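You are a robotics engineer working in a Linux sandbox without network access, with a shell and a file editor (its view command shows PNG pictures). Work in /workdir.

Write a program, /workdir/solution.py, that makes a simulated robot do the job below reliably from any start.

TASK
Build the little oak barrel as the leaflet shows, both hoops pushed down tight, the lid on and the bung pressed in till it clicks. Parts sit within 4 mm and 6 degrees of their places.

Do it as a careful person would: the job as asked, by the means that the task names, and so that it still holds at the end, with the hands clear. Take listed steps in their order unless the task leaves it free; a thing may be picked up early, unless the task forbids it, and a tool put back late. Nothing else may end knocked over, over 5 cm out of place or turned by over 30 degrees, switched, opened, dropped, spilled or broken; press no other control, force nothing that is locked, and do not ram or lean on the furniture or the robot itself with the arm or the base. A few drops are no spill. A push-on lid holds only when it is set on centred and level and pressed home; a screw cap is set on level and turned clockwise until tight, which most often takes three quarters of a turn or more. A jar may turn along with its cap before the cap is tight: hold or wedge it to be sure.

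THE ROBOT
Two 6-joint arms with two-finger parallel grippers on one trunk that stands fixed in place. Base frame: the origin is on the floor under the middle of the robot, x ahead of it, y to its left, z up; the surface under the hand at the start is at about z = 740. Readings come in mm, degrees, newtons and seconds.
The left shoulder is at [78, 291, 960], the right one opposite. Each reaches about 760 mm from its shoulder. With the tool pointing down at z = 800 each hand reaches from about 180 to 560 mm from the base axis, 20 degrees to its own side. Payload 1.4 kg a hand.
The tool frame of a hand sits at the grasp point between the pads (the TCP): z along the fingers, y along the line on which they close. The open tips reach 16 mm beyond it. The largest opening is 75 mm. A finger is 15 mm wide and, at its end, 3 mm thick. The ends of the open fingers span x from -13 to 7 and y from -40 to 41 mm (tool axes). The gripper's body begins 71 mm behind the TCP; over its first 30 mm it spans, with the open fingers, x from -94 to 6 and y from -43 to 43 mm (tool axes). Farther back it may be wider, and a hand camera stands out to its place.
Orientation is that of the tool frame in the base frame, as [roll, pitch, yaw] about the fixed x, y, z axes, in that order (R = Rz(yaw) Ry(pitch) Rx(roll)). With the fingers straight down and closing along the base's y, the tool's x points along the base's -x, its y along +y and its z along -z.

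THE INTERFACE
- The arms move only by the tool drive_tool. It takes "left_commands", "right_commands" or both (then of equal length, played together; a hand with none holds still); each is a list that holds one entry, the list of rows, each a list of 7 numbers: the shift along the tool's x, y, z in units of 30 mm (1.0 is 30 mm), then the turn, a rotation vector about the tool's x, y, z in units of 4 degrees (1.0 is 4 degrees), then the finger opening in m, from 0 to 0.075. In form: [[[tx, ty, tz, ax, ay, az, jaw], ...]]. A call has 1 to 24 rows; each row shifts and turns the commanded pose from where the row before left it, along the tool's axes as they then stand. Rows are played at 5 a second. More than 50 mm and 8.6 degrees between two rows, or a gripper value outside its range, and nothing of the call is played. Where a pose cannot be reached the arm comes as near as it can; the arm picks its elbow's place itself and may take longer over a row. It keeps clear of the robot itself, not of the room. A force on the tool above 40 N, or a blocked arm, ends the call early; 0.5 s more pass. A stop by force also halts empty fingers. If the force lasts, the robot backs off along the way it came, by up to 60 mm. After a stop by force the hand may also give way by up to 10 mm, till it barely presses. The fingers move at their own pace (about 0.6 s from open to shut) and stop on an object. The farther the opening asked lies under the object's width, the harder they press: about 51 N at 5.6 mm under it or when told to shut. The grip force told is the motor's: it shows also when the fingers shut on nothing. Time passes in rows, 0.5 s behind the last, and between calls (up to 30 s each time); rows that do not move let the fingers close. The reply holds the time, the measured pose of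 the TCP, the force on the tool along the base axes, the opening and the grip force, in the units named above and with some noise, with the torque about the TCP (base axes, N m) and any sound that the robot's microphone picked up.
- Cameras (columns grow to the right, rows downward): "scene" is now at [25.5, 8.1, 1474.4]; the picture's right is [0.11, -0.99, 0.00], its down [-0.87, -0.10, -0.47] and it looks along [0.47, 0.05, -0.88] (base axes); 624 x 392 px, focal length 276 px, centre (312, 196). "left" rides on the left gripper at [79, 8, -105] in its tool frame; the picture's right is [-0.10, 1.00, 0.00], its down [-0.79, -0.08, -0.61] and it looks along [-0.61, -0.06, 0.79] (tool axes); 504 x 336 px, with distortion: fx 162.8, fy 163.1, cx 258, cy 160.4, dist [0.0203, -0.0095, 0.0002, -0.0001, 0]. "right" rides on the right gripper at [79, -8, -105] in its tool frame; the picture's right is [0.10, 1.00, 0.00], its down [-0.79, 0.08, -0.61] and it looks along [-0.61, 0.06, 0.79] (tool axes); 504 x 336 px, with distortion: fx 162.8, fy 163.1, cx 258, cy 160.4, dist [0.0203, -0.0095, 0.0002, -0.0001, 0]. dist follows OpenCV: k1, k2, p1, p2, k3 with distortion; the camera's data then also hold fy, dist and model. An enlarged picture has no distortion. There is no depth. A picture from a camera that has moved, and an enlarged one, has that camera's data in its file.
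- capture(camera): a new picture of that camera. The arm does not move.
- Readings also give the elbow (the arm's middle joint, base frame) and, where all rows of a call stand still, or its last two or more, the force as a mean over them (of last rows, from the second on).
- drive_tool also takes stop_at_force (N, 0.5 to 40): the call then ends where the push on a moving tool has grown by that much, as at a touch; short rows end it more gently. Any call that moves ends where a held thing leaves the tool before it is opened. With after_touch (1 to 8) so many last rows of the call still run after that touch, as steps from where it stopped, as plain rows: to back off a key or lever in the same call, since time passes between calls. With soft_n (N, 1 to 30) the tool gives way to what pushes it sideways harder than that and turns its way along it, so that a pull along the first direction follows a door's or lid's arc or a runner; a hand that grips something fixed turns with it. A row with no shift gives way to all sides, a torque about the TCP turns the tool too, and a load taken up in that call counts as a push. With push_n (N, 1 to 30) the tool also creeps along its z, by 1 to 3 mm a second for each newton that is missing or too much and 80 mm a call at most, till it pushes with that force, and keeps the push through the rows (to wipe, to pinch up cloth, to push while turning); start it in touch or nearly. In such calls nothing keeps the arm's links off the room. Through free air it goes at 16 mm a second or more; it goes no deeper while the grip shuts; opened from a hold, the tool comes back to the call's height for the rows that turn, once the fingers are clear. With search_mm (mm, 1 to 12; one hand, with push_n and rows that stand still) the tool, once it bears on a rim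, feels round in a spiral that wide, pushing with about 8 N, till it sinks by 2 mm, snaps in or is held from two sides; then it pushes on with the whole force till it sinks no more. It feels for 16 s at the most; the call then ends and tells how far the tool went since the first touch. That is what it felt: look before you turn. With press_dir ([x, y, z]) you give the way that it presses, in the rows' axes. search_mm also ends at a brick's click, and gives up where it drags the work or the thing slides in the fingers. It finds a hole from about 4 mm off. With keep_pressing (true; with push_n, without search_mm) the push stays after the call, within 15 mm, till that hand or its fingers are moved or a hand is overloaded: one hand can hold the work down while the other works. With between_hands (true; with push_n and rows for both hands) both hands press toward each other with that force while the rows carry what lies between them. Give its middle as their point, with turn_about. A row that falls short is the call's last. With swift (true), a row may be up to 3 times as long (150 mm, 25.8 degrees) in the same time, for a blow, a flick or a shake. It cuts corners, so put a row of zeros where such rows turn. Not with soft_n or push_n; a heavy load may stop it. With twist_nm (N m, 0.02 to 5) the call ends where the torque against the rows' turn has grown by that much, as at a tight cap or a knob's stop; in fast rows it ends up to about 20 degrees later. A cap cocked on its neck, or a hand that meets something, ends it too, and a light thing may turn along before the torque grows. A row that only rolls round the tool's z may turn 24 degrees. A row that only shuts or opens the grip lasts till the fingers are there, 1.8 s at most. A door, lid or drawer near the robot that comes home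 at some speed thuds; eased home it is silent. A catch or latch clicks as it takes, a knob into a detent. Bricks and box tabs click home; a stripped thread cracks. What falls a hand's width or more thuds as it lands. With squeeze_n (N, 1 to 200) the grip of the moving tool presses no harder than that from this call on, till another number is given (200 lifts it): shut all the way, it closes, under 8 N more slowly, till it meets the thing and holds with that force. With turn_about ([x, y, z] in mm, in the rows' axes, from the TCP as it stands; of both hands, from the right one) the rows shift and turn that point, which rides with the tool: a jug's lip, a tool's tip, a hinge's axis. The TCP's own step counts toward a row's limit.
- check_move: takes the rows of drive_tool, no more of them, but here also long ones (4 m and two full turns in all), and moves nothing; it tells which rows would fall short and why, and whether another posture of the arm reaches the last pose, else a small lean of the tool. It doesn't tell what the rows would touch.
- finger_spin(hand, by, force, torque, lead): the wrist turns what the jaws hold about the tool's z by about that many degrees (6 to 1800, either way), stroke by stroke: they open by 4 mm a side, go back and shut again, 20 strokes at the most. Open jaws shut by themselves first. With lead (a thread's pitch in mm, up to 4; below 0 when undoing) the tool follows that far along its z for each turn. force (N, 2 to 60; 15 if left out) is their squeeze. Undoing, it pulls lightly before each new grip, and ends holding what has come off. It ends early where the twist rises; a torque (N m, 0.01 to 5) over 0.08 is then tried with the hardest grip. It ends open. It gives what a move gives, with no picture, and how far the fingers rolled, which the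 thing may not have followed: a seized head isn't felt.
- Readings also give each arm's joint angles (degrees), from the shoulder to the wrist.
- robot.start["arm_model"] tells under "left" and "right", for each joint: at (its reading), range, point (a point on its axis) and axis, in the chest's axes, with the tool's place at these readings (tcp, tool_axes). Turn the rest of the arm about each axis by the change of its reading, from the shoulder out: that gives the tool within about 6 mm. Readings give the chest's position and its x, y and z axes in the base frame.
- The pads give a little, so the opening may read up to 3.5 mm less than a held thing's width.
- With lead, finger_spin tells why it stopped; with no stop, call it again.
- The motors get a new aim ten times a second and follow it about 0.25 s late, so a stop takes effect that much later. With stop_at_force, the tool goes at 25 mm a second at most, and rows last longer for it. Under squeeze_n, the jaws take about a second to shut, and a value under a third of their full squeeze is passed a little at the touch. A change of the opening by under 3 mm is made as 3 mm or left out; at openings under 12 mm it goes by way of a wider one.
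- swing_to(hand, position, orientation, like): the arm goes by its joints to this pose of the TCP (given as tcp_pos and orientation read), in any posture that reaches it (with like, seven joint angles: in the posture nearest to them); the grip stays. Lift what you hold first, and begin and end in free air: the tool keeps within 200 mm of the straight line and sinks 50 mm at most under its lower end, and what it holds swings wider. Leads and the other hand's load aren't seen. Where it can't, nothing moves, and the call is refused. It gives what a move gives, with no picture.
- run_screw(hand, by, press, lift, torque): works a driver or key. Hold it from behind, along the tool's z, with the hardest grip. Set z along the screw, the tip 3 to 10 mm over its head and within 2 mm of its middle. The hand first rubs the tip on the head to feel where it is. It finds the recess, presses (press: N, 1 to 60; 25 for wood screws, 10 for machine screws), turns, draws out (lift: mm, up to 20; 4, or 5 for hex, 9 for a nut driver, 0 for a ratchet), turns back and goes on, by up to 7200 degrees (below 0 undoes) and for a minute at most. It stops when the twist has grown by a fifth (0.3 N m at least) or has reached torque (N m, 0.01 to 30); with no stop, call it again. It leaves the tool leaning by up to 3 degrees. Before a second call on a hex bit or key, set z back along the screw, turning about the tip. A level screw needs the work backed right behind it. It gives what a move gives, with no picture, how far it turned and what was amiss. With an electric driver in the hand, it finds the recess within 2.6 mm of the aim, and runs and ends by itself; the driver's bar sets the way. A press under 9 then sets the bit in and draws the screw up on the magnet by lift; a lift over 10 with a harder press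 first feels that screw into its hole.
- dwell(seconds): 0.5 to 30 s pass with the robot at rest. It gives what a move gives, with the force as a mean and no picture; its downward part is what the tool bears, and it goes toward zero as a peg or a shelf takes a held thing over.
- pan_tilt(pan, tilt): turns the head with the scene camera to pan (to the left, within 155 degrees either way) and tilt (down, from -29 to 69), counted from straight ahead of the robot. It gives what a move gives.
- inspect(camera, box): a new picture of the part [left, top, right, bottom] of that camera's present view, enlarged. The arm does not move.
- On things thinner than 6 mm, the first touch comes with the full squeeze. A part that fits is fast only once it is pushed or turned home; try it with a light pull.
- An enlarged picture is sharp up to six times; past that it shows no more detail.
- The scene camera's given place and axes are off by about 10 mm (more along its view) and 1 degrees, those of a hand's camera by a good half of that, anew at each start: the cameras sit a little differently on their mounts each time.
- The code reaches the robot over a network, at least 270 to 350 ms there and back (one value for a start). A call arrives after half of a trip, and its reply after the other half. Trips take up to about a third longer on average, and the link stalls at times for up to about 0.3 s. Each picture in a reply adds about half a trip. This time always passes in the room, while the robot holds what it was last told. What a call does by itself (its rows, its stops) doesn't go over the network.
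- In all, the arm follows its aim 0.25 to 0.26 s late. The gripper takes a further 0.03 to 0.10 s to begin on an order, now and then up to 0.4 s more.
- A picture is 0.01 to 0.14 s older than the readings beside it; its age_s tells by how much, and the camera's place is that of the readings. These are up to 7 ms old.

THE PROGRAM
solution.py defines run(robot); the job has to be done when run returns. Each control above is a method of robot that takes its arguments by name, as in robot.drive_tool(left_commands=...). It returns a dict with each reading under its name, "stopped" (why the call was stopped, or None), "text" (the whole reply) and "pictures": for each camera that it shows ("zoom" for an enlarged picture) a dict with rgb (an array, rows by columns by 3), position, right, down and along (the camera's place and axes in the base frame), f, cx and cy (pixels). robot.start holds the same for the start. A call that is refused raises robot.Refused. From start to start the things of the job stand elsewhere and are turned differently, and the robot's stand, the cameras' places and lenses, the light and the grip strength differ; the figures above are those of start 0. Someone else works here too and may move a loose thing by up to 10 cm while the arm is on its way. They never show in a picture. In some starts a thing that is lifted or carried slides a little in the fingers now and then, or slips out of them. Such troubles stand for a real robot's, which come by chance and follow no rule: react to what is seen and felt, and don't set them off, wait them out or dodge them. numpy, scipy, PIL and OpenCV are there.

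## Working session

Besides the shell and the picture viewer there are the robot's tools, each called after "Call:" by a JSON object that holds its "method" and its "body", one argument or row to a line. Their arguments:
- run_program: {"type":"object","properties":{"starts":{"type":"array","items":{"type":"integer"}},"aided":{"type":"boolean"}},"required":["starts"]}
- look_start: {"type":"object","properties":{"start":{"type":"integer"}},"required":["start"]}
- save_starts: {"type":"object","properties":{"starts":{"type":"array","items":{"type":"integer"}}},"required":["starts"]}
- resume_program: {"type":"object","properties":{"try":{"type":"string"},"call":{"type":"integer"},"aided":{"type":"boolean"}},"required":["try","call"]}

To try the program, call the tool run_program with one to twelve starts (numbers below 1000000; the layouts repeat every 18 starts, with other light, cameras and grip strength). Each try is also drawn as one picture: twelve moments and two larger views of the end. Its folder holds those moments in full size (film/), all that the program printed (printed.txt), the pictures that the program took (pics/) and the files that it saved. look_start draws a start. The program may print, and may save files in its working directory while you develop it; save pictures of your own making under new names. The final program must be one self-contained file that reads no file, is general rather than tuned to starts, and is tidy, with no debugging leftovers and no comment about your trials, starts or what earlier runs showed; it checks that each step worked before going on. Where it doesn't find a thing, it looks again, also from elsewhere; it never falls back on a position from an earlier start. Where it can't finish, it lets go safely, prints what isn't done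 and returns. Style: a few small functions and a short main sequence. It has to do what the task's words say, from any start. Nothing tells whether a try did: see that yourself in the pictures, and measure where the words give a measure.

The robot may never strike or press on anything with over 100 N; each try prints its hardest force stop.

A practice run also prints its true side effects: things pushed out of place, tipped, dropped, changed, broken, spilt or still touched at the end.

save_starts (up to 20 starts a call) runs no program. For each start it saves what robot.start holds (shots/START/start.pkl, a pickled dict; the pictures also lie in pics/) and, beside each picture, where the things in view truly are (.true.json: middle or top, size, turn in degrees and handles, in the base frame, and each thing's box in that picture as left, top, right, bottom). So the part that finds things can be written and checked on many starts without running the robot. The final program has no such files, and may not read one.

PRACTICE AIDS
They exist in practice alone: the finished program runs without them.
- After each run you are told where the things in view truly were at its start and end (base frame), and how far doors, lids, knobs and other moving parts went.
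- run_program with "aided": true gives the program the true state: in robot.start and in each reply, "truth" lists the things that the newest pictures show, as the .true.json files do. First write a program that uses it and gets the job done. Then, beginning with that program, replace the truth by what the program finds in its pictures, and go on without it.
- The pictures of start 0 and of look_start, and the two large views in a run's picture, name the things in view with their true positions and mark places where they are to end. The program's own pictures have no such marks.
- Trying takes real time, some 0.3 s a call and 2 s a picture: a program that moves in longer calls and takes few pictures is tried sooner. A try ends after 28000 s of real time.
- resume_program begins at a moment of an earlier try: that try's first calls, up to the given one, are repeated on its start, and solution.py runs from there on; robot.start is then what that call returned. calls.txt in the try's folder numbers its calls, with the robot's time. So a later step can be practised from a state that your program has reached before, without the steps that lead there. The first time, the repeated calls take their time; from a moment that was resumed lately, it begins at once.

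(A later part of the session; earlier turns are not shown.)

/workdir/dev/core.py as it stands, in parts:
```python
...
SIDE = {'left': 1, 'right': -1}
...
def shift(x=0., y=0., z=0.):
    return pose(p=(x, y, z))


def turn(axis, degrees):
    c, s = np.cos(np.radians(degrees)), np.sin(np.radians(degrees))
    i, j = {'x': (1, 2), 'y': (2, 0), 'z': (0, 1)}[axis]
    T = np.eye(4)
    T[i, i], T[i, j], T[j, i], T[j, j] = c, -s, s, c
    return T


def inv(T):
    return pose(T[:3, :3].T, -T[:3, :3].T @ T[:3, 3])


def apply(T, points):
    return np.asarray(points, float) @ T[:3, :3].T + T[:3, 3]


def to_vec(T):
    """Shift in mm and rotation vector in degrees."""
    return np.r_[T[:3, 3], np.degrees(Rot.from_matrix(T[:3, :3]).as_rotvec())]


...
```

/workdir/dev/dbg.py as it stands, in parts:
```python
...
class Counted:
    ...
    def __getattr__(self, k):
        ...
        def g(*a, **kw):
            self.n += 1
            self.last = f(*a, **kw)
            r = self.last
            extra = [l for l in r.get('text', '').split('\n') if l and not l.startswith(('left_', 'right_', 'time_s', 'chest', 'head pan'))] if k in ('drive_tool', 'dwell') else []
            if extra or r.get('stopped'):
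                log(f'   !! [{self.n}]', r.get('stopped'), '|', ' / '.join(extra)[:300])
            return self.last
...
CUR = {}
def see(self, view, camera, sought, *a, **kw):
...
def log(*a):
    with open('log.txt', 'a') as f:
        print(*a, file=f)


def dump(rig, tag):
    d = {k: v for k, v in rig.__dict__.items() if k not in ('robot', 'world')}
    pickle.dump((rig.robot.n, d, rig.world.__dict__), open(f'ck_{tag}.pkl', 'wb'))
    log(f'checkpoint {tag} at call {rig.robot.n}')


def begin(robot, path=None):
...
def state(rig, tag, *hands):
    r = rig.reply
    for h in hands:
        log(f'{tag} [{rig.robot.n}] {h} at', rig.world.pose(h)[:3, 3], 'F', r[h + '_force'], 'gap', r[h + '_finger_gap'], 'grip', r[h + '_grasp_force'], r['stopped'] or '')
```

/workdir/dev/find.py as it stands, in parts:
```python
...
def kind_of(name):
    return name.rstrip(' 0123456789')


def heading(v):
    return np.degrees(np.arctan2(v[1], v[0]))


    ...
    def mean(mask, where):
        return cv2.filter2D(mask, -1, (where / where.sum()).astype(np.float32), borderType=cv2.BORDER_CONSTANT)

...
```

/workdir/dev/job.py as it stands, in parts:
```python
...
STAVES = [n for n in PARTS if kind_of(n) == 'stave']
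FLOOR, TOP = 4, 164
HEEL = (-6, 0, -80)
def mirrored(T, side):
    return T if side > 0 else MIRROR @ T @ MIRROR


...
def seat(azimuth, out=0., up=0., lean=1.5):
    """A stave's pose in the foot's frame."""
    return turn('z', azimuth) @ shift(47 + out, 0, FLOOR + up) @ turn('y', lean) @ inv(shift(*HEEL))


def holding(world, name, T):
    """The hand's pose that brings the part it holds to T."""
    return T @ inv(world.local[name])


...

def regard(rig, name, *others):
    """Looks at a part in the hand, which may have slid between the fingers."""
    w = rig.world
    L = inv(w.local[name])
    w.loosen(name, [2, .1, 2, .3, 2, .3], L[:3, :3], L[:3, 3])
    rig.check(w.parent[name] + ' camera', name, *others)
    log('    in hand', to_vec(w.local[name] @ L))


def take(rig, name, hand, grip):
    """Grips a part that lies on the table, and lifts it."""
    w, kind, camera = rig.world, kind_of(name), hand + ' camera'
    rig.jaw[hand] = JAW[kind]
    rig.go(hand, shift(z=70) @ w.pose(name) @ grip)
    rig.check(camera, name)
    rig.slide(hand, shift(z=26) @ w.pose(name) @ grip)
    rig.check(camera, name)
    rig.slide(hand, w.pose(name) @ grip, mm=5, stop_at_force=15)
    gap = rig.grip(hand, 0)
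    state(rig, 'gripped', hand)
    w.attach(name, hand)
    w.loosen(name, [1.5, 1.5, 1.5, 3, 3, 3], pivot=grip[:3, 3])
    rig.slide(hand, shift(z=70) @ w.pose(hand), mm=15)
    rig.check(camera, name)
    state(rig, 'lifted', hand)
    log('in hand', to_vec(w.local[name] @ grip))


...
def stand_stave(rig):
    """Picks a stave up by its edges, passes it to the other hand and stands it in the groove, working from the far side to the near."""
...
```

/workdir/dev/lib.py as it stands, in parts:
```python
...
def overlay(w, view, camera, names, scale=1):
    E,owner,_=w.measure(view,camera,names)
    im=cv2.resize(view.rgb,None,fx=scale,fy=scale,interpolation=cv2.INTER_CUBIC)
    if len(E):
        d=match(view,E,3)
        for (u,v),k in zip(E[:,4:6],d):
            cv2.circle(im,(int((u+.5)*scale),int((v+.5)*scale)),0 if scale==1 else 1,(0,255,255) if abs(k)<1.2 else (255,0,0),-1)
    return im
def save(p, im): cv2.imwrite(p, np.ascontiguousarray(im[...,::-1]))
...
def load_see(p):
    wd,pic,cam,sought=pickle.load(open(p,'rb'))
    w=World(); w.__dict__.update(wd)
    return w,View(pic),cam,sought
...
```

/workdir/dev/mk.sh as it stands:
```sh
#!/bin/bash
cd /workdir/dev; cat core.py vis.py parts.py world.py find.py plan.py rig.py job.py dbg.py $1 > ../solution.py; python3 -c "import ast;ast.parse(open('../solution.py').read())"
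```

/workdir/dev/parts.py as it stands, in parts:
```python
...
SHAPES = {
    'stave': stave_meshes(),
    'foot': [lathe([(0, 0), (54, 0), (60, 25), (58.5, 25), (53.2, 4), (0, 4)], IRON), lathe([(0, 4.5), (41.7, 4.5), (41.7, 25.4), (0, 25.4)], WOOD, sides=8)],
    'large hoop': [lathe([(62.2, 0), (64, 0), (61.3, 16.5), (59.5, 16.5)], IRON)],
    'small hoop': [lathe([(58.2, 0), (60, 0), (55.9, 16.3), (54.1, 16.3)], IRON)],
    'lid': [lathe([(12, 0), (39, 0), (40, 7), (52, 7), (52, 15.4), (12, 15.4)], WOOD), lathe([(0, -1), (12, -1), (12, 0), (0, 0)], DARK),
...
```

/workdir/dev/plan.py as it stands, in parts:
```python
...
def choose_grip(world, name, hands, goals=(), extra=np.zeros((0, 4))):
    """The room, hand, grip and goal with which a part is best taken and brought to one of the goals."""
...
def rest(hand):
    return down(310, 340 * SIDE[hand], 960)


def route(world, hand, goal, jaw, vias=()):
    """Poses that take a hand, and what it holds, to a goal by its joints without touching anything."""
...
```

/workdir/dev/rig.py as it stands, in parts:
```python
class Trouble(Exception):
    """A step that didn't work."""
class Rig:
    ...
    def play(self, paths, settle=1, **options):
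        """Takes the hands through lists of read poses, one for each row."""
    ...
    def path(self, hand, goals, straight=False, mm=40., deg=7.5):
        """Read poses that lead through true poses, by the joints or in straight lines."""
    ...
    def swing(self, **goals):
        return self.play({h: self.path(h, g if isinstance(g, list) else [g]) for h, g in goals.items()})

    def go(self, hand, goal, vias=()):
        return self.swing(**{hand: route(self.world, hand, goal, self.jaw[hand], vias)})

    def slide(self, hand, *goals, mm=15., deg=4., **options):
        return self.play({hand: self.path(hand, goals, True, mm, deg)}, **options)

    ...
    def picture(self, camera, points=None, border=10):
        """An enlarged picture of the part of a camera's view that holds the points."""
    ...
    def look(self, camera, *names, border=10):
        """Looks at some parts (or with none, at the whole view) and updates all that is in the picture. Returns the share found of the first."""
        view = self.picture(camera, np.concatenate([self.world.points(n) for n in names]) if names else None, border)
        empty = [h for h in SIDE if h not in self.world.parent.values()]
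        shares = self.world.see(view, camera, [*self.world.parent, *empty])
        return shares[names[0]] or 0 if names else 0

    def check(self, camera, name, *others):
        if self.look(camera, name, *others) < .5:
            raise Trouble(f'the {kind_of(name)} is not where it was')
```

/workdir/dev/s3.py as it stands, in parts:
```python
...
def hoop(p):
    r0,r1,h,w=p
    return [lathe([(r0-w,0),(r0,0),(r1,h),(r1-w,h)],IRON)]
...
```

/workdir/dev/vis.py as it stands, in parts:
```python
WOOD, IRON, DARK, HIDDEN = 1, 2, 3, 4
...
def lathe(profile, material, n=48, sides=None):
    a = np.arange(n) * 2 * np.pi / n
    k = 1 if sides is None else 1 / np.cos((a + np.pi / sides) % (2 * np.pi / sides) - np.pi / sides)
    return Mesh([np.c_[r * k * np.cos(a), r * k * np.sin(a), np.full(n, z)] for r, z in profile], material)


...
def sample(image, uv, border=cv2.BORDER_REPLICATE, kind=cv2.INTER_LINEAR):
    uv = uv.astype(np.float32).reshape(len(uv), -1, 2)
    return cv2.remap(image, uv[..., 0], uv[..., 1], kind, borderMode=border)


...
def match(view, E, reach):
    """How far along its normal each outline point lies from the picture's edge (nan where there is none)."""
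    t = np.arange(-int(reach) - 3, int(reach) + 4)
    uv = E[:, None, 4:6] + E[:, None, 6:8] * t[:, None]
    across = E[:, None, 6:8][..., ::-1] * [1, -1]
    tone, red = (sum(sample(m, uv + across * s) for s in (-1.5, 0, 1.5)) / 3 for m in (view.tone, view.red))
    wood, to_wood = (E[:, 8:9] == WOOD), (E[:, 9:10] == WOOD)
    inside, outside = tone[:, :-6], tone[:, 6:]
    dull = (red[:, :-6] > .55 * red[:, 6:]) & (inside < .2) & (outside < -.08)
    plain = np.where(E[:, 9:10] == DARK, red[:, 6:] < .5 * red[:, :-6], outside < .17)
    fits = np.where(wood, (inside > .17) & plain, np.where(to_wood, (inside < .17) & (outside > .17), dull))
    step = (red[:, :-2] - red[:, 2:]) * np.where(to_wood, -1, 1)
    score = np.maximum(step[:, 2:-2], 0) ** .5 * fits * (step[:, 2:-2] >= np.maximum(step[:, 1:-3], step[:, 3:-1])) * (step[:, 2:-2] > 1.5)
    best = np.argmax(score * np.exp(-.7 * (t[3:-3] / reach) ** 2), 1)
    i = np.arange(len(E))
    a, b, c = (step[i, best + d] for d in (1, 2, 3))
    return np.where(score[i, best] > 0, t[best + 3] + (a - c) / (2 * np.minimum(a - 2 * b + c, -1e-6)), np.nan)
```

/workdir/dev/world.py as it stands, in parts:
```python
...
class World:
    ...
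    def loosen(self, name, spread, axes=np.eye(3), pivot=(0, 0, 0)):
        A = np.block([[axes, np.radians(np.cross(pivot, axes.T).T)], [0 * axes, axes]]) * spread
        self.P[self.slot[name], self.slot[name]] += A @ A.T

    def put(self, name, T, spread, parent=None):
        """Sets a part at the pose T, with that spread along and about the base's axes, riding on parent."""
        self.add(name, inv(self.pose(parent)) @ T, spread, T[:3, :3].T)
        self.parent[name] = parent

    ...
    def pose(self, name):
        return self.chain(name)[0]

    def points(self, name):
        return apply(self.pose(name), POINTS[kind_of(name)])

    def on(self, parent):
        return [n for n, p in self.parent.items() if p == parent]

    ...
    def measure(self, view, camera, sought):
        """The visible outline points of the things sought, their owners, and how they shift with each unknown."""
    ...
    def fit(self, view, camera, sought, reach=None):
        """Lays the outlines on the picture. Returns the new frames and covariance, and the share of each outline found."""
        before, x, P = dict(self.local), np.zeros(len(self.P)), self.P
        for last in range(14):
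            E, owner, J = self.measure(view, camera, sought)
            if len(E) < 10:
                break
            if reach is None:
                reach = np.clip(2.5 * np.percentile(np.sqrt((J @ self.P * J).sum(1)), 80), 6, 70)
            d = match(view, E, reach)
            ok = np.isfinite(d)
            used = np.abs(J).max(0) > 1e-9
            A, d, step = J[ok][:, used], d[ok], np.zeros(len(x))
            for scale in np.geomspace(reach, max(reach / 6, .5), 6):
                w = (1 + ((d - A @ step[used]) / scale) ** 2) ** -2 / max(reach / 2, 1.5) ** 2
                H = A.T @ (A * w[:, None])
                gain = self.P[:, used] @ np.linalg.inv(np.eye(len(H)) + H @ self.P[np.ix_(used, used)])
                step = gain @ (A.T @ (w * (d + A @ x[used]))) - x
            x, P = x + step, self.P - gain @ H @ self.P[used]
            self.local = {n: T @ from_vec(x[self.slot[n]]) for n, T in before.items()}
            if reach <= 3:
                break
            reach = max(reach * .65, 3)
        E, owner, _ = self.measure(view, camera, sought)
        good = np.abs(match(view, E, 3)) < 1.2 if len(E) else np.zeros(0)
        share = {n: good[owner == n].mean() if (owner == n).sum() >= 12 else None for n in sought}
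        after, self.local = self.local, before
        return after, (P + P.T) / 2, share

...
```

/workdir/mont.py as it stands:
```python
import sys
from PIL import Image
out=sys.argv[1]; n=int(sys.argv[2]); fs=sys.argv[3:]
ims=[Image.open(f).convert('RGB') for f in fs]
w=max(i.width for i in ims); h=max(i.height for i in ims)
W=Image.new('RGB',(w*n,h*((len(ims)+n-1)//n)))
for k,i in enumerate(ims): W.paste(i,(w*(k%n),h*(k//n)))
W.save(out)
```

```bash
cd /workdir/dev; python3 - <<'E'
import re
s=open('job.py').read()
old=s[s.index("def regard("):s.index("def take(")]
new='''def regard(rig, name, *others):
    """Looks at a part in the hand, which may have slid between the fingers."""
    w, camera = rig.world, rig.world.parent[name] + ' camera'
    L = inv(w.local[name])
    view = rig.picture(camera, np.concatenate([w.points(n) for n in (name, *others)]))
    for spread in ([2, .1, 2, .3, 2, .3], [8, .3, 8, 1.5, 8, 1.5]):
        w.loosen(name, spread, L[:3, :3], L[:3, 3])
        if (w.fit(view, camera, [name])[2][name] or 0) > .72:
            break
    if (rig.study(view, camera)[name] or 0) < .5:
        raise Trouble(f'the {kind_of(name)} has slipped')
    log('    in hand', to_vec(w.local[name] @ L))


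'''
s=s.replace(old,new)
s+='''

SEAT = {'large hoop': 113, 'small hoop': 137}
RIM = {'large hoop': (59.5, 16.5), 'small hoop': (54.1, 16.3)}


def height(world, name):
    return (inv(world.pose('foot')) @ world.pose(name))[2, 3]


def place_hoop(rig, name):
    w = rig.world
    over = [w.pose('foot') @ shift(z=TOP - 5) @ turn('z', a) for a in range(0, 360, 20)]
    _, hand, grip, goal = choose_grip(w, name, SIDE, over)
    log('== hoop', name, hand, _)
    take(rig, name, hand, grip)
    yaw = heading((inv(w.pose('foot')) @ goal)[:3, 0])
    at = lambda up: holding(w, name, w.pose('foot') @ shift(z=TOP + up) @ turn('z', yaw))
    rig.go(hand, at(35))
    regard(rig, name, 'foot')
    rig.look('scene', name, 'foot')
    rig.slide(hand, at(8), mm=8)
    rig.look(hand + ' camera', name, 'foot')
    state(rig, f'above {to_vec(inv(w.pose("foot")) @ w.pose(name))}', hand)
    rig.slide(hand, at(3), at(-5), mm=3, stop_at_force=8)
    state(rig, f'on {to_vec(inv(w.pose("foot")) @ w.pose(name))}', hand)
    rig.grip(hand, 14)
    w.put(name, w.pose('foot') @ shift(z=SEAT[name] + 12), [2, 2, 10, 3, 3, 0], 'foot')
    for n in STAVES:
        w.loosen(n, [.3, .3, .2, .3, 1, .3], pivot=HEEL)
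    rig.slide(hand, shift(z=50) @ w.pose(hand))
    rig.look(hand + ' camera', name, 'foot')
    rig.go(hand, rest(hand))
    rig.look('scene', name, 'foot')
    report(rig)


def report(rig):
    w = rig.world
    F = inv(w.pose('foot'))
    log('  leans', np.array([np.degrees(np.arcsin(-(F @ w.pose(n))[2, 0])) for n in STAVES]))
    for n in w.on('foot'):
        if n not in STAVES:
            log('  ', n, to_vec(F @ w.pose(n)))
'''
open('job.py','w').write(s)
s=open('rig.py').read()
old=s[s.index("        empty = [h for h"):s.index("    def check(")]
new='''        shares = self.study(view, camera)
        return shares[names[0]] or 0 if names else 0

    def study(self, view, camera):
        empty = [h for h in SIDE if not self.world.on(h)]
        return self.world.see(view, camera, [*self.world.parent, *empty])

'''
s=s.replace(old,new)
open('rig.py','w').write(s)
s=open('dbg.py').read()
s=s.replace("('left_', 'right_', 'time_s', 'chest', 'head pan')","('left_', 'right_', 'time_s', 'chest', 'head pan', 'left joints allow', 'right joints allow')")
open('dbg.py','w').write(s)
E
cat > e8.py <<'E'

def run(robot):
    rig = begin(robot, '/workdir/runs/017_start4/ck_s7.pkl')
    CUR['keep'] = True
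    w = rig.world
    stand_stave(rig)
    report(rig)
    dump(rig, 's8')
    place_hoop(rig, 'large hoop')
    dump(rig, 'h1')
E
./mk.sh e8.py
```

```text
(no output)
```

Call:
{"method": "resume_program", "body": {
  "try": "017_start4",
  "call": 281
}}

```text
start 4: the program crashed; ended at 564 s after 43 calls; force stops 0; side effects: ab wide is still touched; picture: runs/018_start4/film.png
truly, at the start (base frame, mm): barrel foot middle [315.0, -60.0, 752.0], turned 85.0 degrees; oak stave middle [338.0, -186.0, 751.0], turned -159.0 degrees; oak stave middle [300.0, -300.0, 751.0], turned -148.0 degrees; oak stave middle [310.0, -375.0, 751.0], turned -177.0 degrees; oak stave middle [384.0, -485.0, 751.0], turned 165.0 degrees; oak stave middle [309.0, 51.0, 751.0], turned -148.0 degrees; oak stave middle [362.0, 138.0, 751.0], turned -148.0 degrees; oak stave middle [338.0, 224.0, 751.0], turned 126.0 degrees; oak stave middle [327.0, 335.0, 751.0], turned 147.0 degrees; large hoop middle [534.0, 145.0, 748.0], turned -170.0 degrees; small hoop middle [541.0, 346.0, 748.0], turned 26.0 degrees; barrel lid middle [538.0, -135.0, 755.0], turned -42.0 degrees; cork bung middle [617.0, -365.0, 755.0], turned -24.0 degrees
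truly, at the end (base frame, mm): barrel foot middle [324.0, 5.0, 752.0], turned 68.0 degrees; oak stave middle [376.0, -16.0, 824.0], turned -22.0 degrees; oak stave middle [346.0, -46.0, 824.0], turned -67.0 degrees; oak stave middle [303.0, -47.0, 824.0], turned -112.0 degrees; oak stave middle [273.0, -16.0, 824.0], turned -157.0 degrees; oak stave middle [273.0, 26.0, 824.0], turned 158.0 degrees; oak stave middle [376.0, 27.0, 824.0], turned 23.0 degrees; oak stave middle [345.0, 57.0, 824.0], turned 68.0 degrees; oak stave middle [302.0, 56.0, 824.0], turned 113.0 degrees; large hoop middle [322.0, 5.0, 949.0], turned 153.0 degrees; small hoop middle [541.0, 346.0, 748.0], turned 26.0 degrees; barrel lid middle [538.0, -135.0, 755.0], turned -42.0 degrees; cork bung middle [617.0, -365.0, 755.0], turned -24.0 degrees; barrel leaflet middle [757.0, -18.0, 873.0], turned -89.0 degrees
Traceback (most recent call last):
  File "solution.py", line 1159, in run
    place_hoop(rig, 'large hoop')
    ~~~~~~~~~~^^^^^^^^^^^^^^^^^^^
  File "solution.py", line 1041, in place_hoop
    regard(rig, name, 'foot')
    ~~~~~~^^^^^^^^^^^^^^^^^^^
  File "solution.py", line 883, in regard
    raise Trouble(f'the {kind_of(name)} has slipped')
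<run_path>.Trouble: the large hoop has slipped
```

```bash
cd /workdir/runs/018_start4; cut -c1-240 log.txt; python3 /workdir/mont.py /tmp/m.png 2 o316.jpg o318.jpg o322.jpg o324.jpg; ls *.jpg | tr '\n' ' '
```

```text
== stave 7 right 180 -1
  [283] right camera: s7 0.99/1.5/0.2, right 1.00/0.0/0.0
  [285] right camera: s7 0.99/0.8/0.1, right 0.98/0.0/0.0
gripped [287] right at [ 387.4 -494.5  759.4] F [2.6, -0.7, 1.6] gap 47.3 grip 56.0 
  [289] right camera: lid 0.98/0.4/0.0, s7 0.88/0.8/1.4
lifted [289] right at [ 387.2 -494.3  828.5] F [0.7, 0.6, -1.5] gap 47.3 grip 56.2 
in hand [ 0.5  0.1 -1.2  1.2  0.1 -0.2]
  [291] right camera: foot 0.44/0.4/0.1, large 0.93/0.8/0.1, small 0.93/1.0/0.1, s3 0.77/0.5/0.1, s4 0.78/0.4/0.1, s7 0.79/0.1/0.3
    in hand [ 0.   0.   0.1  0.1 -0.3 -0. ]
  [293] left camera: lid 0.93/1.6/0.2, s6 1.00/0.9/0.2, s7 0.95/1.1/0.7, bung 0.93/2.1/0.2
  [295] left camera: lid 0.96/2.5/0.2, s7 0.91/1.8/0.2, bung 0.91/3.1/0.2, left 0.06/0.0/0.0
both [297] left at [324.8 -92.9 997.3] F [-1.8, 0.5, 0.1] gap 14.3 grip 55.9 
both [297] right at [ 326.4 -147.4  956.2] F [0.0, -0.5, -0.5] gap 47.3 grip 56.0 
  [300] right camera: foot 0.43/1.1/0.1, large 0.93/1.5/0.1, small 0.87/1.7/0.1, s3 0.73/1.0/0.1, s4 0.82/0.9/0.1, s7 0.84/0.4/0.3, right 0.00/0.0/0.0
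  [301] left camera: lid 0.98/0.7/0.0, s7 0.81/0.6/0.1, bung 0.89/0.8/0.1, right 0.09/0.6/0.0
in hand [-0.4  0.2  0.6  0.1 -0.  -0. ]
  [304] left camera: foot 0.58/1.8/0.2, lid 0.92/2.3/0.2, s0 1.00/1.9/0.1, s1 0.96/1.8/0.3, s2 0.76/1.3/0.4, s3 1.00/1.9/0.4, s4 1.00/1.7/0.2, s5 1.00/1.5/0.2, s6 1.00/1.7/0.2, s7 0.80/0.2/0.2, bung 0.80/2.8/0.3
    in hand [ 0.1 -0.  -0.2 -0.  -0.1  0.1]
  [306] left camera: s0 0.96/1.7/0.2, s1 0.96/1.5/0.2, s2 1.00/1.9/0.2, s3 0.99/1.5/0.2, s4 1.00/1.7/0.2, s5 0.88/1.5/0.2, s6 0.76/1.8/0.2, s7 0.81/0.0/0.1, bung 0.85/3.2/0.1
  [308] left camera: s0 1.00/0.1/0.1, s1 0.95/0.1/0.1, s2 1.00/0.1/0.1, s3 1.00/0.1/0.1, s5 1.00/0.1/0.1, s6 0.58/0.2/0.0, s7 0.68/0.0/0.0, bung 0.94/0.3/0.0
above [ 3.6  0.3 27.  -0.1  1.5 -0.4] [308] left at [278.6 -19.1 917.7] F [-0.9, 1.2, -0.8] gap 14.3 grip 56.0 
in [ 1.9 -0.2  6.7  0.   1.1  0.3] [309] left at [280.8 -17.3 897.5] F [-1.0, -0.5, 0.4] gap 14.3 grip 55.3 
seated [ 1.3 -0.2  0.2 -0.2  1.3 -0.1] [310] left at [281.1 -17.6 891. ] F [-0.8, 1.2, 4.6] gap 14.3 grip 56.3 
  [313] left camera: foot 0.00/0.4/0.1, s0 1.00/0.6/0.2, s1 0.97/0.5/0.2, s3 0.96/0.2/0.4, s5 1.00/0.4/0.2, s6 0.40/0.4/0.1, s7 1.00/0.4/0.1, left 1.00/0.0/0.0
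stands 1.0 [ 0.9  0.1  0.7 -0.   1.5 -0. ]
  leans [1.9 2.3 2.  2.1 2.4 1.8 2.1 1.5]
checkpoint s8 at call 314
== hoop large hoop left 21.804195804195803
  [316] left camera: large 0.81/0.9/0.2, left 0.74/0.0/0.0
  [318] left camera: large 0.82/0.5/0.1, left 0.89/0.0/0.0
gripped [320] left at [569.4 193.6 763.4] F [-0.9, -0.6, 1.3] gap 1.9 grip 56.4 
  [322] left camera: lid 0.94/2.8/0.3, large 0.71/2.0/0.7
lifted [322] left at [568.3 193.6 829.6] F [-0.7, 1.0, -2.5] gap 1.9 grip 56.1 
in hand [-1.8  0.4 -1.4  0.6 -0.6  0.4]
  [324] left camera: lid 0.99/1.5/0.1, large 0.26/0.0/0.0, s0 1.00/1.2/0.1, s1 0.98/1.1/0.2, s2 0.83/1.3/0.2, s3 1.00/1.2/0.1, s4 0.85/1.2/0.2, s5 0.92/0.9/0.3, s6 0.78/1.1/0.2, s7 0.96/1.2/0.1
o283.jpg o285.jpg o289.jpg o291.jpg o293.jpg o295.jpg o300.jpg o301.jpg o304.jpg o306.jpg o308.jpg o313.jpg o316.jpg o318.jpg o322.jpg o324.jpg 
```

View /tmp/m.png

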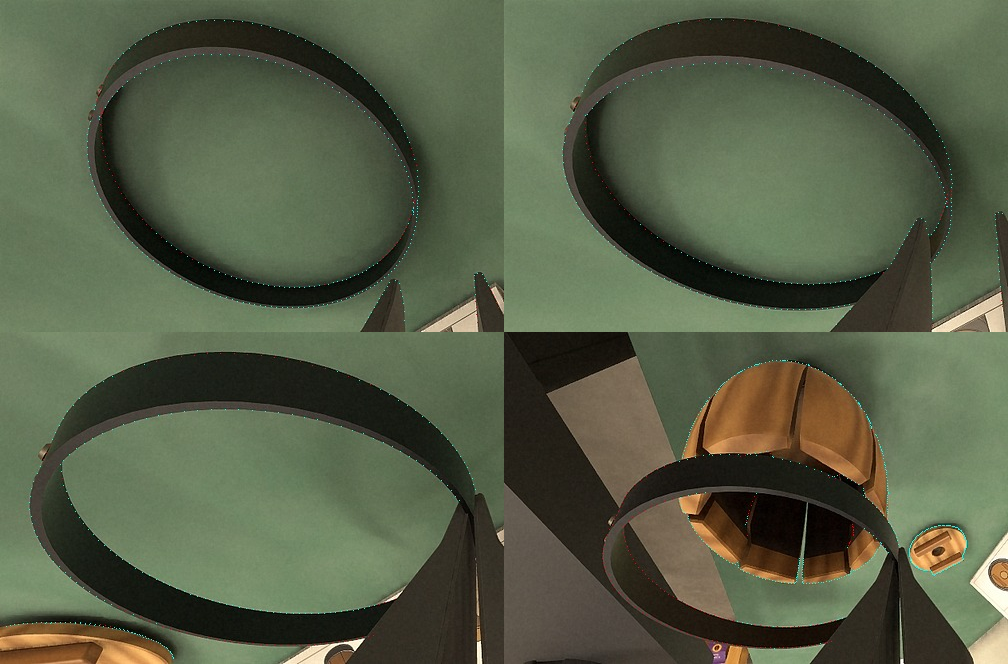

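```bash
cd /workdir/dev; python3 - <<'E'
s=open('vis.py').read()
s+='''

def telling(view, E):
    """Which outline points could be seen at all: iron shows only against wood or the mat."""
    tone = sample(view.tone, E[:, None, 4:6] + E[:, None, 6:8] * 4)[:, 0]
    return (E[:, 8] != IRON) | (tone < -.08) | (tone > .17)
'''
open('vis.py','w').write(s)
s=open('world.py').read()
old=s[s.index("        good = np.abs(match(view, E, 3))"):s.index("        after, self.local")]
new='''        good, counts = (np.abs(match(view, E, 3)) < 1.2, telling(view, E)) if len(E) else np.zeros((2, 0), bool)
        share = {n: good[counts & (owner == n)].mean() if (counts & (owner == n)).sum() >= 12 else None for n in sought}
'''
s=s.replace(old,new)
open('world.py','w').write(s)
E
cat > t9.py <<'E'
from lib import *
import copy,sys
w,view,camera,sought=load_see(sys.argv[1])
print(w.see(view,camera,sought))
save('/tmp/m.png',overlay(w,view,camera,sought,2))
E
python3 t9.py ../runs/018_start4/see324.pkl
```

```text
{'foot': None, 'lid': np.float64(0.993421052631579), 'large hoop': np.float64(0.5154639175257731), 'small hoop': None, 'stave 0': np.float64(0.9777777777777777), 'stave 1': np.float64(0.9791666666666666), 'stave 2': np.float64(0.7916666666666666), 'stave 3': np.float64(1.0), 'stave 4': np.float64(0.851063829787234), 'stave 5': np.float64(0.9344262295081968), 'stave 6': np.float64(0.8), 'stave 7': np.float64(0.9545454545454546), 'bung': None, 'right': None}
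```

View /tmp/m.png

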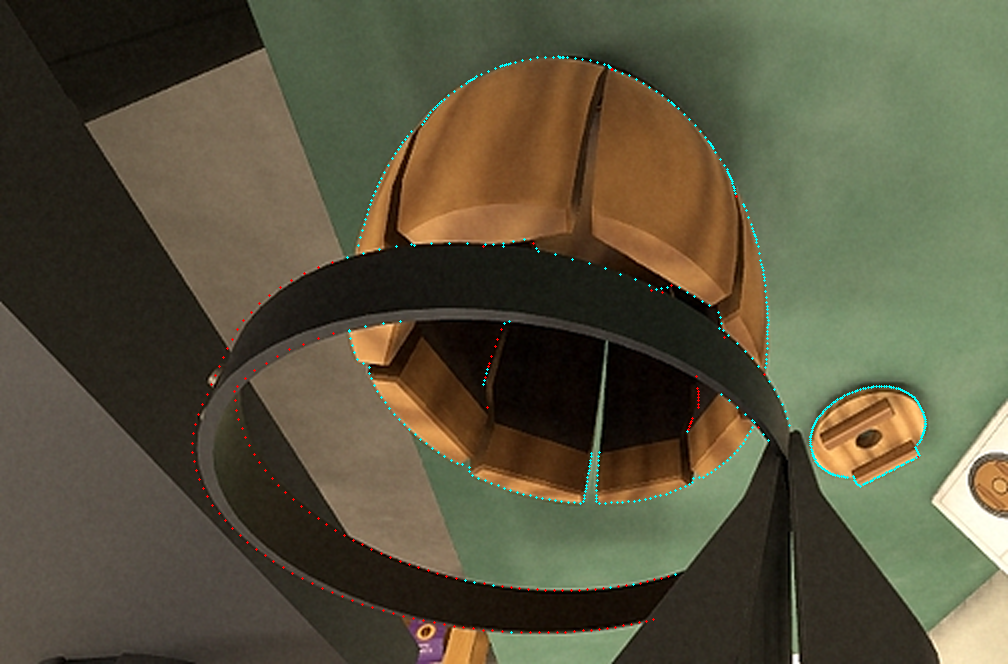

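```bash
cd /workdir/dev; python3 - <<'E'
s=open('vis.py').read()
s=s.replace("(tone < -.08) | (tone > .17)\n","(E[:, 9] == WOOD) | (tone < -.08)\n")
open('vis.py','w').write(s)
E
cat > t10.py <<'E'
from lib import *
import copy,sys
for n in (316,318,322,324):
    w,view,camera,sought=load_see(f'../runs/018_start4/see{n}.pkl')
    print(n, w.see(view,camera,sought)['large hoop'])
    E,owner,J=w.measure(view,camera,['large hoop'])
    d=match(view,E,5)
    r=np.hypot(E[:,1],E[:,2])
    C=inv(w.pose(camera))@w.pose('large hoop')
    z=apply(C,E[:,1:4])[:,2]
    for nm,m in (('in bottom',(E[:,3]<1)&(r<63)),('out bottom',(E[:,3]<1)&(r>63)),('in top',(E[:,3]>16)&(r<60.3)),('out top',(E[:,3]>16)&(r>60.3))):
        if m.any():
            a=np.degrees(np.arctan2(E[m,2],E[m,1])); o=np.argsort(a)
            dd=(d*z/view.f)[m][o]
            print('  ',nm,m.sum(),np.isfinite(dd).sum(),np.array([np.nanmedian(c) if np.isfinite(c).any() else 9 for c in np.array_split(dd,8)]))
E
python3 t10.py
```

```text
316 0.8143322475570033
   in bottom 84 58 [-0.81  0.51  0.56  0.31  0.09  0.05 -0.07 -0.71]
   out bottom 57 51 [-0.18  0.09  0.06  0.14  0.27  0.29  0.32  0.17]
   in top 57 57 [ 0.31  0.33  0.26  0.24  0.19  0.03 -0.01 -0.04]
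   out top 87 87 [-0.07 -0.06  0.03  0.21  0.39  0.45  0.3   0.07]
318 0.8282442748091603
   in bottom 72 54 [-0.74  9.    0.47  0.42  0.2   0.06 -0.08 -0.05]
   out bottom 54 54 [-0.07  0.07  0.12  0.25  0.37  0.37  0.31  0.1 ]
   in top 51 51 [ 0.23  0.23  0.21  0.13  0.07 -0.   -0.01 -0.03]
   out top 70 70 [-0.03 -0.06  0.05  0.22  0.42  0.53  0.32  0.  ]
322 0.7788944723618091
   in bottom 60 59 [ 0.28  0.25  0.12 -0.01 -0.05  0.01  0.05  1.12]
   out bottom 50 50 [-0.14 -0.01  0.19  0.3   0.4   0.38  0.3   0.05]
   in top 41 41 [ 0.18  0.08  0.02 -0.02 -0.    0.    0.05  0.12]
   out top 59 46 [0.02 0.2  0.36 0.49 0.6  0.62 0.6  9.  ]
324 0.5617977528089888
   in bottom 59 6 [ 9.    9.    9.    9.    0.13  9.   -0.09 -0.1 ]
   out bottom 45 33 [-0.09 -0.1   0.14  0.3   0.16 -0.03 -0.17  9.  ]
   in top 22 12 [0.19 0.22 0.09 0.19 0.25 9.   9.   9.  ]
   out top 59 1 [9.   9.   9.   9.   9.   0.28 9.   9.  ]
```

```bash
cd /workdir/dev; cat > t11.py <<'E'
from lib import *
import copy,sys
from scipy.optimize import least_squares
data=[load_see(f'../runs/018_start4/see{n}.pkl') for n in (316,318,322)]
def setshape(p):
    SHAPES['large hoop']=[lathe([(p[0],0),(p[1],0),(p[2],p[4]),(p[3],p[4])],IRON,96)]
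for p in ([62.2,64,61.3,59.5,16.5],[62.05,64.25,61.55,59.35,16.5],[62.1,64.2,61.5,59.4,17],[62,64.1,61.7,59.6,17],[62.3,64.4,61.3,59.2,17],[62.1,64.1,61.4,59.4,17.5]):
    setshape(p); out=[]
    for w,view,camera,sought in copy.deepcopy(data):
        sh=w.see(view,camera,sought)['large hoop']
        E,owner,J=w.measure(view,camera,['large hoop'])
        d=match(view,E,3); out+= [sh,np.nanmean(np.abs(d))]
    print(p,np.array(out))
w,view,camera,sought=load_see(f'../runs/018_start4/see324.pkl')
setshape([62.1,64.2,61.5,59.4,17])
print(w.see(view,camera,sought)['large hoop'])
E,owner,J=w.measure(view,camera,['large hoop'])
d=match(view,E,3); t=telling(view,E)
print(np.c_[E[:,[4,5,9]],d][t&~(abs(d)<1.2)].round(1).tolist())
E
python3 t11.py
```

```text
[62.2, 64, 61.3, 59.5, 16.5] [0.8  0.59 0.83 0.61 0.75 0.64]
[62.05, 64.25, 61.55, 59.35, 16.5] [0.82 0.43 0.89 0.43 0.97 0.39]
[62.1, 64.2, 61.5, 59.4, 17] [0.82 0.37 0.89 0.31 0.98 0.2 ]
[62, 64.1, 61.7, 59.6, 17] [0.8  0.53 0.82 0.58 0.89 0.53]
[62.3, 64.4, 61.3, 59.2, 17] [0.75 0.6  0.79 0.63 0.92 0.5 ]
[62.1, 64.1, 61.4, 59.4, 17.5] [0.81 0.41 0.89 0.4  0.97 0.4 ]
0.5847457627118644
[[250.2, 292.7, 0.0, nan], [253.6, 293.1, 0.0, nan], [256.9, 293.5, 0.0, nan], [260.2, 293.9, 0.0, nan], [263.4, 294.2, 0.0, nan], [266.7, 294.4, 0.0, nan], [269.9, 294.6, 0.0, nan], [273.1, 294.8, 0.0, nan], [276.3, 294.9, 0.0, nan], [279.4, 294.9, 0.0, nan], [282.5, 295.0, 0.0, nan], [285.6, 294.9, 0.0, nan], [288.6, 294.8, 0.0, nan], [291.7, 294.7, 0.0, nan], [294.7, 294.6, 0.0, nan], [297.6, 294.3, 0.0, nan], [300.6, 294.1, 0.0, nan], [303.5, 293.8, 0.0, nan], [309.2, 293.1, 0.0, nan], [312.0, 292.7, 0.0, nan], [314.7, 292.2, 0.0, nan], [317.5, 291.7, 0.0, nan], [320.2, 291.2, 0.0, nan], [322.8, 290.6, 0.0, nan], [325.5, 290.0, 0.0, nan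], [328.1, 289.4, 0.0, nan], [330.6, 288.7, 0.0, nan], [333.2, 287.9, 0.0, nan], [381.9, 186.1, 0.0, 1.5], [245.3, 315.5, 0.0, nan], [248.8, 315.8, 0.0, nan], [252.4, 316.1, 0.0, nan], [262.8, 316.6, 0.0, nan], [266.3, 316.6, 0.0, nan], [273.0, 316.6, 0.0, nan], [276.3, 316.6, 0.0, nan], [279.6, 316.5, 0.0, nan], [282.9, 316.3, 0.0, nan], [286.1, 316.2, 0.0, nan], [289.3, 316.0, 0.0, nan], [292.5, 315.7, 0.0, nan], [295.6, 315.4, 0.0, nan], [298.7, 315.1, 0.0, nan], [301.8, 314.7, 0.0, nan], [304.8, 314.3, 0.0, nan], [307.8, 313.8, 0.0, nan], [310.8, 313.4, 0.0, nan], [313.7, 312.8, 0.0, nan], [316.6, 312.3, 0.0, nan]]
```

```bash
cd /workdir/dev; python3 - <<'E'
s=open('vis.py').read()
old=s[s.index("    dull = (red"):s.index("    step = (red")]
new='''    within, without = red[:, :-6], red[:, 6:]
    dull = (within > .55 * without) & ((inside < .2) | (within < -.5 * without)) & (outside < -.08)
    plain = np.where(E[:, 9:10] > 0, without < .5 * within, outside < .17)
    fits = np.where(wood, (inside > .17) & plain, np.where(to_wood, (within < .4 * without) & (outside > .17), dull))
'''
s=s.replace(old,new)
open('vis.py','w').write(s)
s=open('parts.py').read()
s=s.replace("[(62.2, 0), (64, 0), (61.3, 16.5), (59.5, 16.5)]","[(62.1, 0), (64.2, 0), (61.5, 17), (59.4, 17)]")
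s=s.replace("[(58.2, 0), (60, 0), (55.9, 16.3), (54.1, 16.3)]","[(58.1, 0), (60.2, 0), (56.1, 16.8), (54, 16.8)]")
open('parts.py','w').write(s)
E
cat > t12.py <<'E'
from lib import *
import sys
for f in sys.argv[1:]:
    w,view,camera,sought=load_see(f)
    print(f[-10:],camera,{k:round(float(v),2) for k,v in w.see(view,camera,sought).items() if v is not None})
E
python3 t12.py ../runs/018_start4/see{291,304,306,308,313,316,322,324}.pkl
cat > e9.py <<'E'

def run(robot):
    rig = begin(robot, '/workdir/runs/018_start4/ck_s8.pkl')
    CUR['keep'] = True
    w = rig.world
    place_hoop(rig, 'large hoop')
    dump(rig, 'h1')
E
./mk.sh e9.py
```

```text
see291.pkl right camera {'foot': 0.44, 'large hoop': 0.94, 'small hoop': 0.94, 'stave 3': 0.78, 'stave 4': 0.84, 'stave 7': 0.78}
see304.pkl left camera {'foot': 0.58, 'lid': 0.92, 'stave 0': 1.0, 'stave 1': 0.96, 'stave 2': 0.76, 'stave 3': 1.0, 'stave 4': 1.0, 'stave 5': 1.0, 'stave 6': 1.0, 'stave 7': 0.83, 'bung': 0.8}
see306.pkl left camera {'stave 0': 0.96, 'stave 1': 0.96, 'stave 2': 1.0, 'stave 3': 0.99, 'stave 4': 1.0, 'stave 5': 0.88, 'stave 6': 0.76, 'stave 7': 0.83, 'bung': 0.85}
see308.pkl left camera {'stave 0': 1.0, 'stave 1': 0.95, 'stave 2': 1.0, 'stave 3': 1.0, 'stave 5': 1.0, 'stave 6': 0.58, 'stave 7': 0.69, 'bung': 0.94}
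see313.pkl left camera {'foot': 0.0, 'stave 0': 1.0, 'stave 1': 0.97, 'stave 3': 0.96, 'stave 5': 1.0, 'stave 6': 0.4, 'stave 7': 1.0, 'left': 1.0}
see316.pkl left camera {'large hoop': 0.83, 'left': 1.0}
see322.pkl left camera {'lid': 0.94, 'large hoop': 0.97}
see324.pkl left camera {'lid': 0.99, 'large hoop': 0.99, 'stave 0': 1.0, 'stave 1': 0.98, 'stave 2': 0.79, 'stave 3': 1.0, 'stave 4': 0.89, 'stave 5': 0.93, 'stave 6': 0.8, 'stave 7': 0.95}
```

Call:
{"method": "resume_program", "body": {
  "try": "018_start4",
  "call": 314
}}

```text
start 4: the program ran to its end; ended at 578 s after 19 calls; force stops 0; side effects: none; picture: runs/019_start4/film.png
truly, at the start (base frame, mm): barrel foot middle [315.0, -60.0, 752.0], turned 85.0 degrees; oak stave middle [338.0, -186.0, 751.0], turned -159.0 degrees; oak stave middle [300.0, -300.0, 751.0], turned -148.0 degrees; oak stave middle [310.0, -375.0, 751.0], turned -177.0 degrees; oak stave middle [384.0, -485.0, 751.0], turned 165.0 degrees; oak stave middle [309.0, 51.0, 751.0], turned -148.0 degrees; oak stave middle [362.0, 138.0, 751.0], turned -148.0 degrees; oak stave middle [338.0, 224.0, 751.0], turned 126.0 degrees; oak stave middle [327.0, 335.0, 751.0], turned 147.0 degrees; large hoop middle [534.0, 145.0, 748.0], turned -170.0 degrees; small hoop middle [541.0, 346.0, 748.0], turned 26.0 degrees; barrel lid middle [538.0, -135.0, 755.0], turned -42.0 degrees; cork bung middle [617.0, -365.0, 755.0], turned -24.0 degrees
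truly, at the end (base frame, mm): barrel foot middle [324.0, 5.0, 752.0], turned 68.0 degrees; oak stave middle [373.0, -15.0, 824.0], turned -22.0 degrees; oak stave middle [345.0, -43.0, 824.0], turned -67.0 degrees; oak stave middle [304.0, -44.0, 824.0], turned -112.0 degrees; oak stave middle [276.0, -16.0, 824.0], turned -157.0 degrees; oak stave middle [275.0, 25.0, 824.0], turned 158.0 degrees; oak stave middle [372.0, 26.0, 824.0], turned 23.0 degrees; oak stave middle [344.0, 54.0, 824.0], turned 68.0 degrees; oak stave middle [303.0, 53.0, 824.0], turned 113.0 degrees; large hoop middle [324.0, 5.0, 865.0], turned 152.0 degrees; small hoop middle [541.0, 346.0, 748.0], turned 26.0 degrees; barrel lid middle [538.0, -135.0, 755.0], turned -42.0 degrees; cork bung middle [617.0, -365.0, 755.0], turned -24.0 degrees
```

```bash
cd /workdir/runs/019_start4; cut -c1-240 log.txt; python3 /workdir/mont.py /tmp/m.png 2 o325.jpg o327.jpg o331.jpg o333.jpg; ls *.jpg | tr '\n' ' '
```

```text
== hoop large hoop left 21.804195804195803
  [316] left camera: large 0.83/0.8/0.3, left 1.00/0.0/0.0
  [318] left camera: large 0.88/0.2/0.2, left 0.95/0.0/0.0
gripped [320] left at [570.8 193.4 763.5] F [0.3, -0.1, 1.5] gap 2.0 grip 56.4 
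  [322] left camera: lid 0.94/1.6/0.2, large 0.97/2.0/0.9
lifted [322] left at [569.9 193.1 830.1] F [-1.8, -0.1, -1.5] gap 2.0 grip 56.1 
in hand [-0.6 -0.3 -0.8  0.3  0.2 -1. ]
  [324] left camera: lid 1.00/2.3/0.2, large 0.96/0.1/0.1, s0 1.00/1.5/0.3, s1 0.98/1.6/0.3, s2 0.82/1.6/0.2, s3 1.00/1.3/0.2, s4 0.76/1.4/0.2, s5 0.98/1.1/0.2, s6 0.86/1.4/0.3, s7 1.00/1.4/0.2, bung 0.00/3.0/0.2
    in hand [-0.1 -0.   0.  -0.  -0.1  0. ]
  [325] scene: foot 0.51/0.6/0.0, lid 0.96/0.1/0.0, large 0.89/0.8/0.2, s0 0.95/0.5/0.2, s1 0.66/0.6/0.2, s2 0.98/0.6/0.2, s3 0.83/0.6/0.2, s4 1.00/0.4/0.3, s5 0.98/0.6/0.0, s6 0.91/0.5/0.1, s7 0.96/0.6/0.3
  [327] left camera: lid 1.00/1.2/0.1, large 0.95/0.1/0.0, s0 0.94/0.8/0.1, s1 0.98/0.8/0.1, s3 1.00/0.7/0.1, s4 0.78/0.8/0.1, s5 1.00/0.7/0.1, s6 0.86/0.9/0.1, s7 1.00/0.8/0.1
above [ -0.6  -0.4 171.5  -0.2  -0.  -60.1] [327] left at [383.6  24.1 933.5] F [0.5, -0.8, 0.0] gap 2.0 grip 55.6 
on [  1.    0.8 159.3   0.4   0.2 -60. ] [328] left at [384.8  25.6 921.5] F [-0.2, -0.4, -0.4] gap 2.0 grip 56.2 
  [331] left camera: foot 0.71/0.5/0.1, lid 0.93/0.4/0.0, large 0.82/7.8/0.8, s0 0.68/2.9/2.1, s1 0.66/1.2/0.8, s2 0.76/3.2/2.1, s3 0.80/2.9/2.2, s4 0.00/0.4/0.1, s5 0.88/2.5/2.1, s6 0.00/0.4/0.1, s7 0.86/2.6/1.8, left 0.74/0.0/0.0
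  [333] scene: foot 0.44/0.1/0.0, lid 1.00/0.1/0.0, large 0.69/0.8/0.6, s0 1.00/0.3/0.2, s1 0.00/0.3/0.2, s2 0.91/0.1/0.1, s3 0.72/0.2/0.1, s4 0.74/3.3/2.4, s5 0.64/0.3/0.2, s6 0.00/0.1/0.0, s7 0.87/0.3/0.2
  leans [-0.1  1.2 -0.1 -0.1 -0.  -0.1  2.3 -0. ]
   large hoop [  0.1  -0.5 118.2  -1.2   0.8  -0. ]
checkpoint h1 at call 333
o316.jpg o318.jpg o322.jpg o324.jpg o325.jpg o327.jpg o331.jpg o333.jpg 
```

View /tmp/m.png

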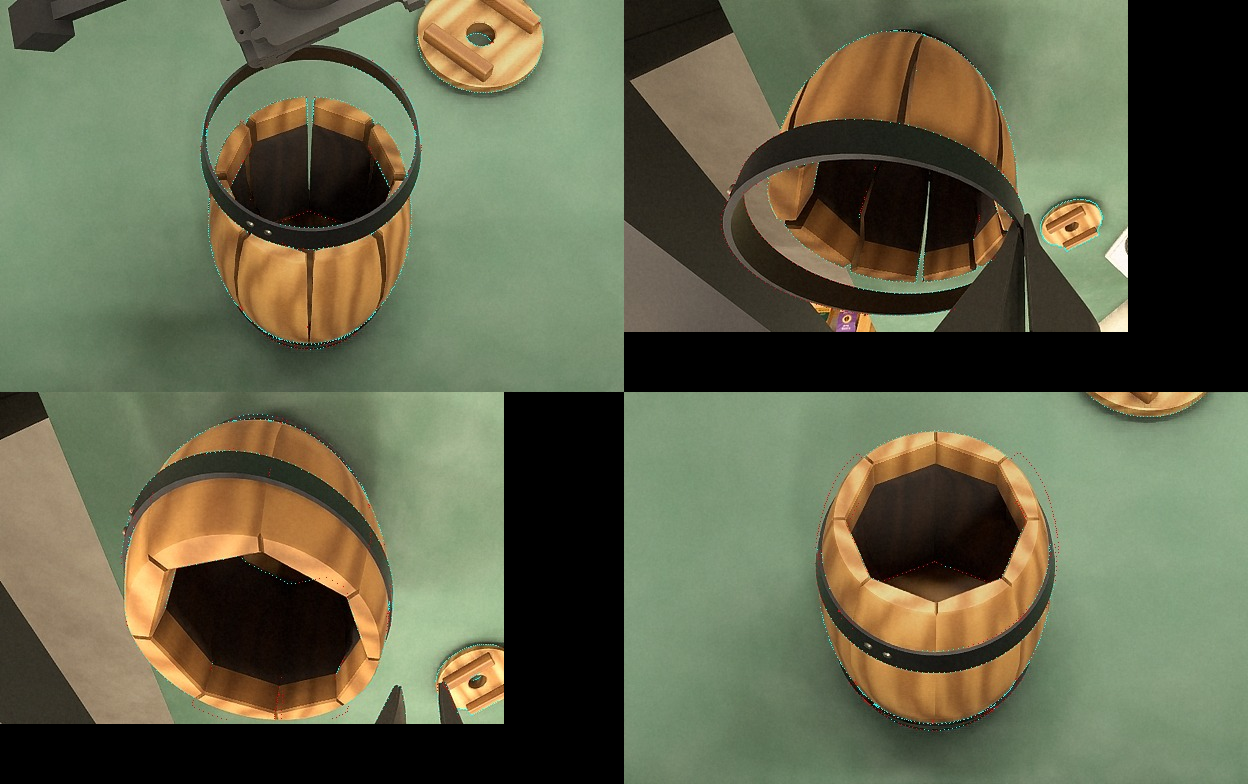

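```bash
cd /workdir/dev; python3 - <<'E'
s=open('job.py').read()
s=s.replace("""    for n in STAVES:
        w.loosen(n, [.3, .3, .2, .3, 1, .3], pivot=HEEL)
    rig.slide(hand, shift(z=50) @ w.pose(hand))""","""    close_up(w)
    rig.slide(hand, shift(z=50) @ w.pose(hand))""")
s=s.replace("SEAT = {'large hoop': 113, 'small hoop': 137}\nRIM = {'large hoop': (59.5, 16.5), 'small hoop': (54.1, 16.3)}","SEAT = {'large hoop': 116.5, 'small hoop': 140}\nRIM = {'large hoop': (59.4, 17), 'small hoop': (54, 16.8)}")
s=s.replace("shift(z=SEAT[name] + 12), [2, 2, 10, 3, 3, 0]","shift(z=SEAT[name] + 2), [1, 1, 5, 2, 2, 0]")
s+='''

def slot(world, name):
    return 45 * (round(heading(world.local[name][:3, 3]) / 45) % 8)


def close_up(world):
    """Enters the staves as drawn together by a hoop."""
    for name in STAVES:
        world.put(name, world.pose('foot') @ seat(slot(world, name), lean=0), [.3, .3, .2, .2, .2, .2], 'foot')


def press_hoop(rig, name, yaw):
    """Drives a hoop down with a fingertip of each hand, on opposite sides."""
    w, (r, h) = rig.world, RIM[name]
    rig.jaw = {hand: 30 for hand in SIDE}

    def tip(hand, out, up):
        finger = shift(0, r + out, h + up) @ turn('x', -8) @ turn('y', 180) @ shift(-1, 17.5, -16)
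        return shift(*w.pose(name)[:3, 3]) @ turn('z', yaw) @ mirrored(finger, SIDE[hand])

    def both(*steps, mm, **options):
        return rig.play({hand: rig.path(hand, [tip(hand, *s) for s in steps], True, mm) for hand in SIDE}, **options)

    rig.swing(**{hand: route(w, hand, tip(hand, 14, 40), 30) for hand in SIDE})
    for hand in SIDE:
        rig.look(hand + ' camera', name)
    both((6, 8), (1, 4), (-1.5, 3), mm=6)
    state(rig, 'side', *SIDE)
    for hand in SIDE: log(hand, to_vec(inv(tip(hand, 0, 0)) @ w.pose(hand)))
    for hand in SIDE: rig.look(hand + ' camera', name)
    both((-1.5, -9), mm=1.5, stop_at_force=30, settle=3)
    state(rig, 'pressed', *SIDE)
    for hand in SIDE: log(hand, to_vec(inv(tip(hand, 0, 0)) @ w.pose(hand)))
    for hand in SIDE: CUR['rig'].picture(hand + ' camera', w.points(name))
    both((0, 4), (14, 40), mm=12)
    w.loosen(name, [.2, .2, 2, 1, 1, 0])
    rig.look('scene', name, 'foot')
    report(rig)
'''
open('job.py','w').write(s)
E
cat > e10.py <<'E'

def run(robot):
    rig = begin(robot, '/workdir/runs/019_start4/ck_h1.pkl')
    CUR['keep'] = True
    w = rig.world
    close_up(w)
    press_hoop(rig, 'large hoop', 35)
    press_hoop(rig, 'large hoop', -35)
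    rig.swing(**{h: route(w, h, rest(h), 30) for h in SIDE})
    dump(rig, 'h2')
E
./mk.sh e10.py
```

```text
(no output)
```

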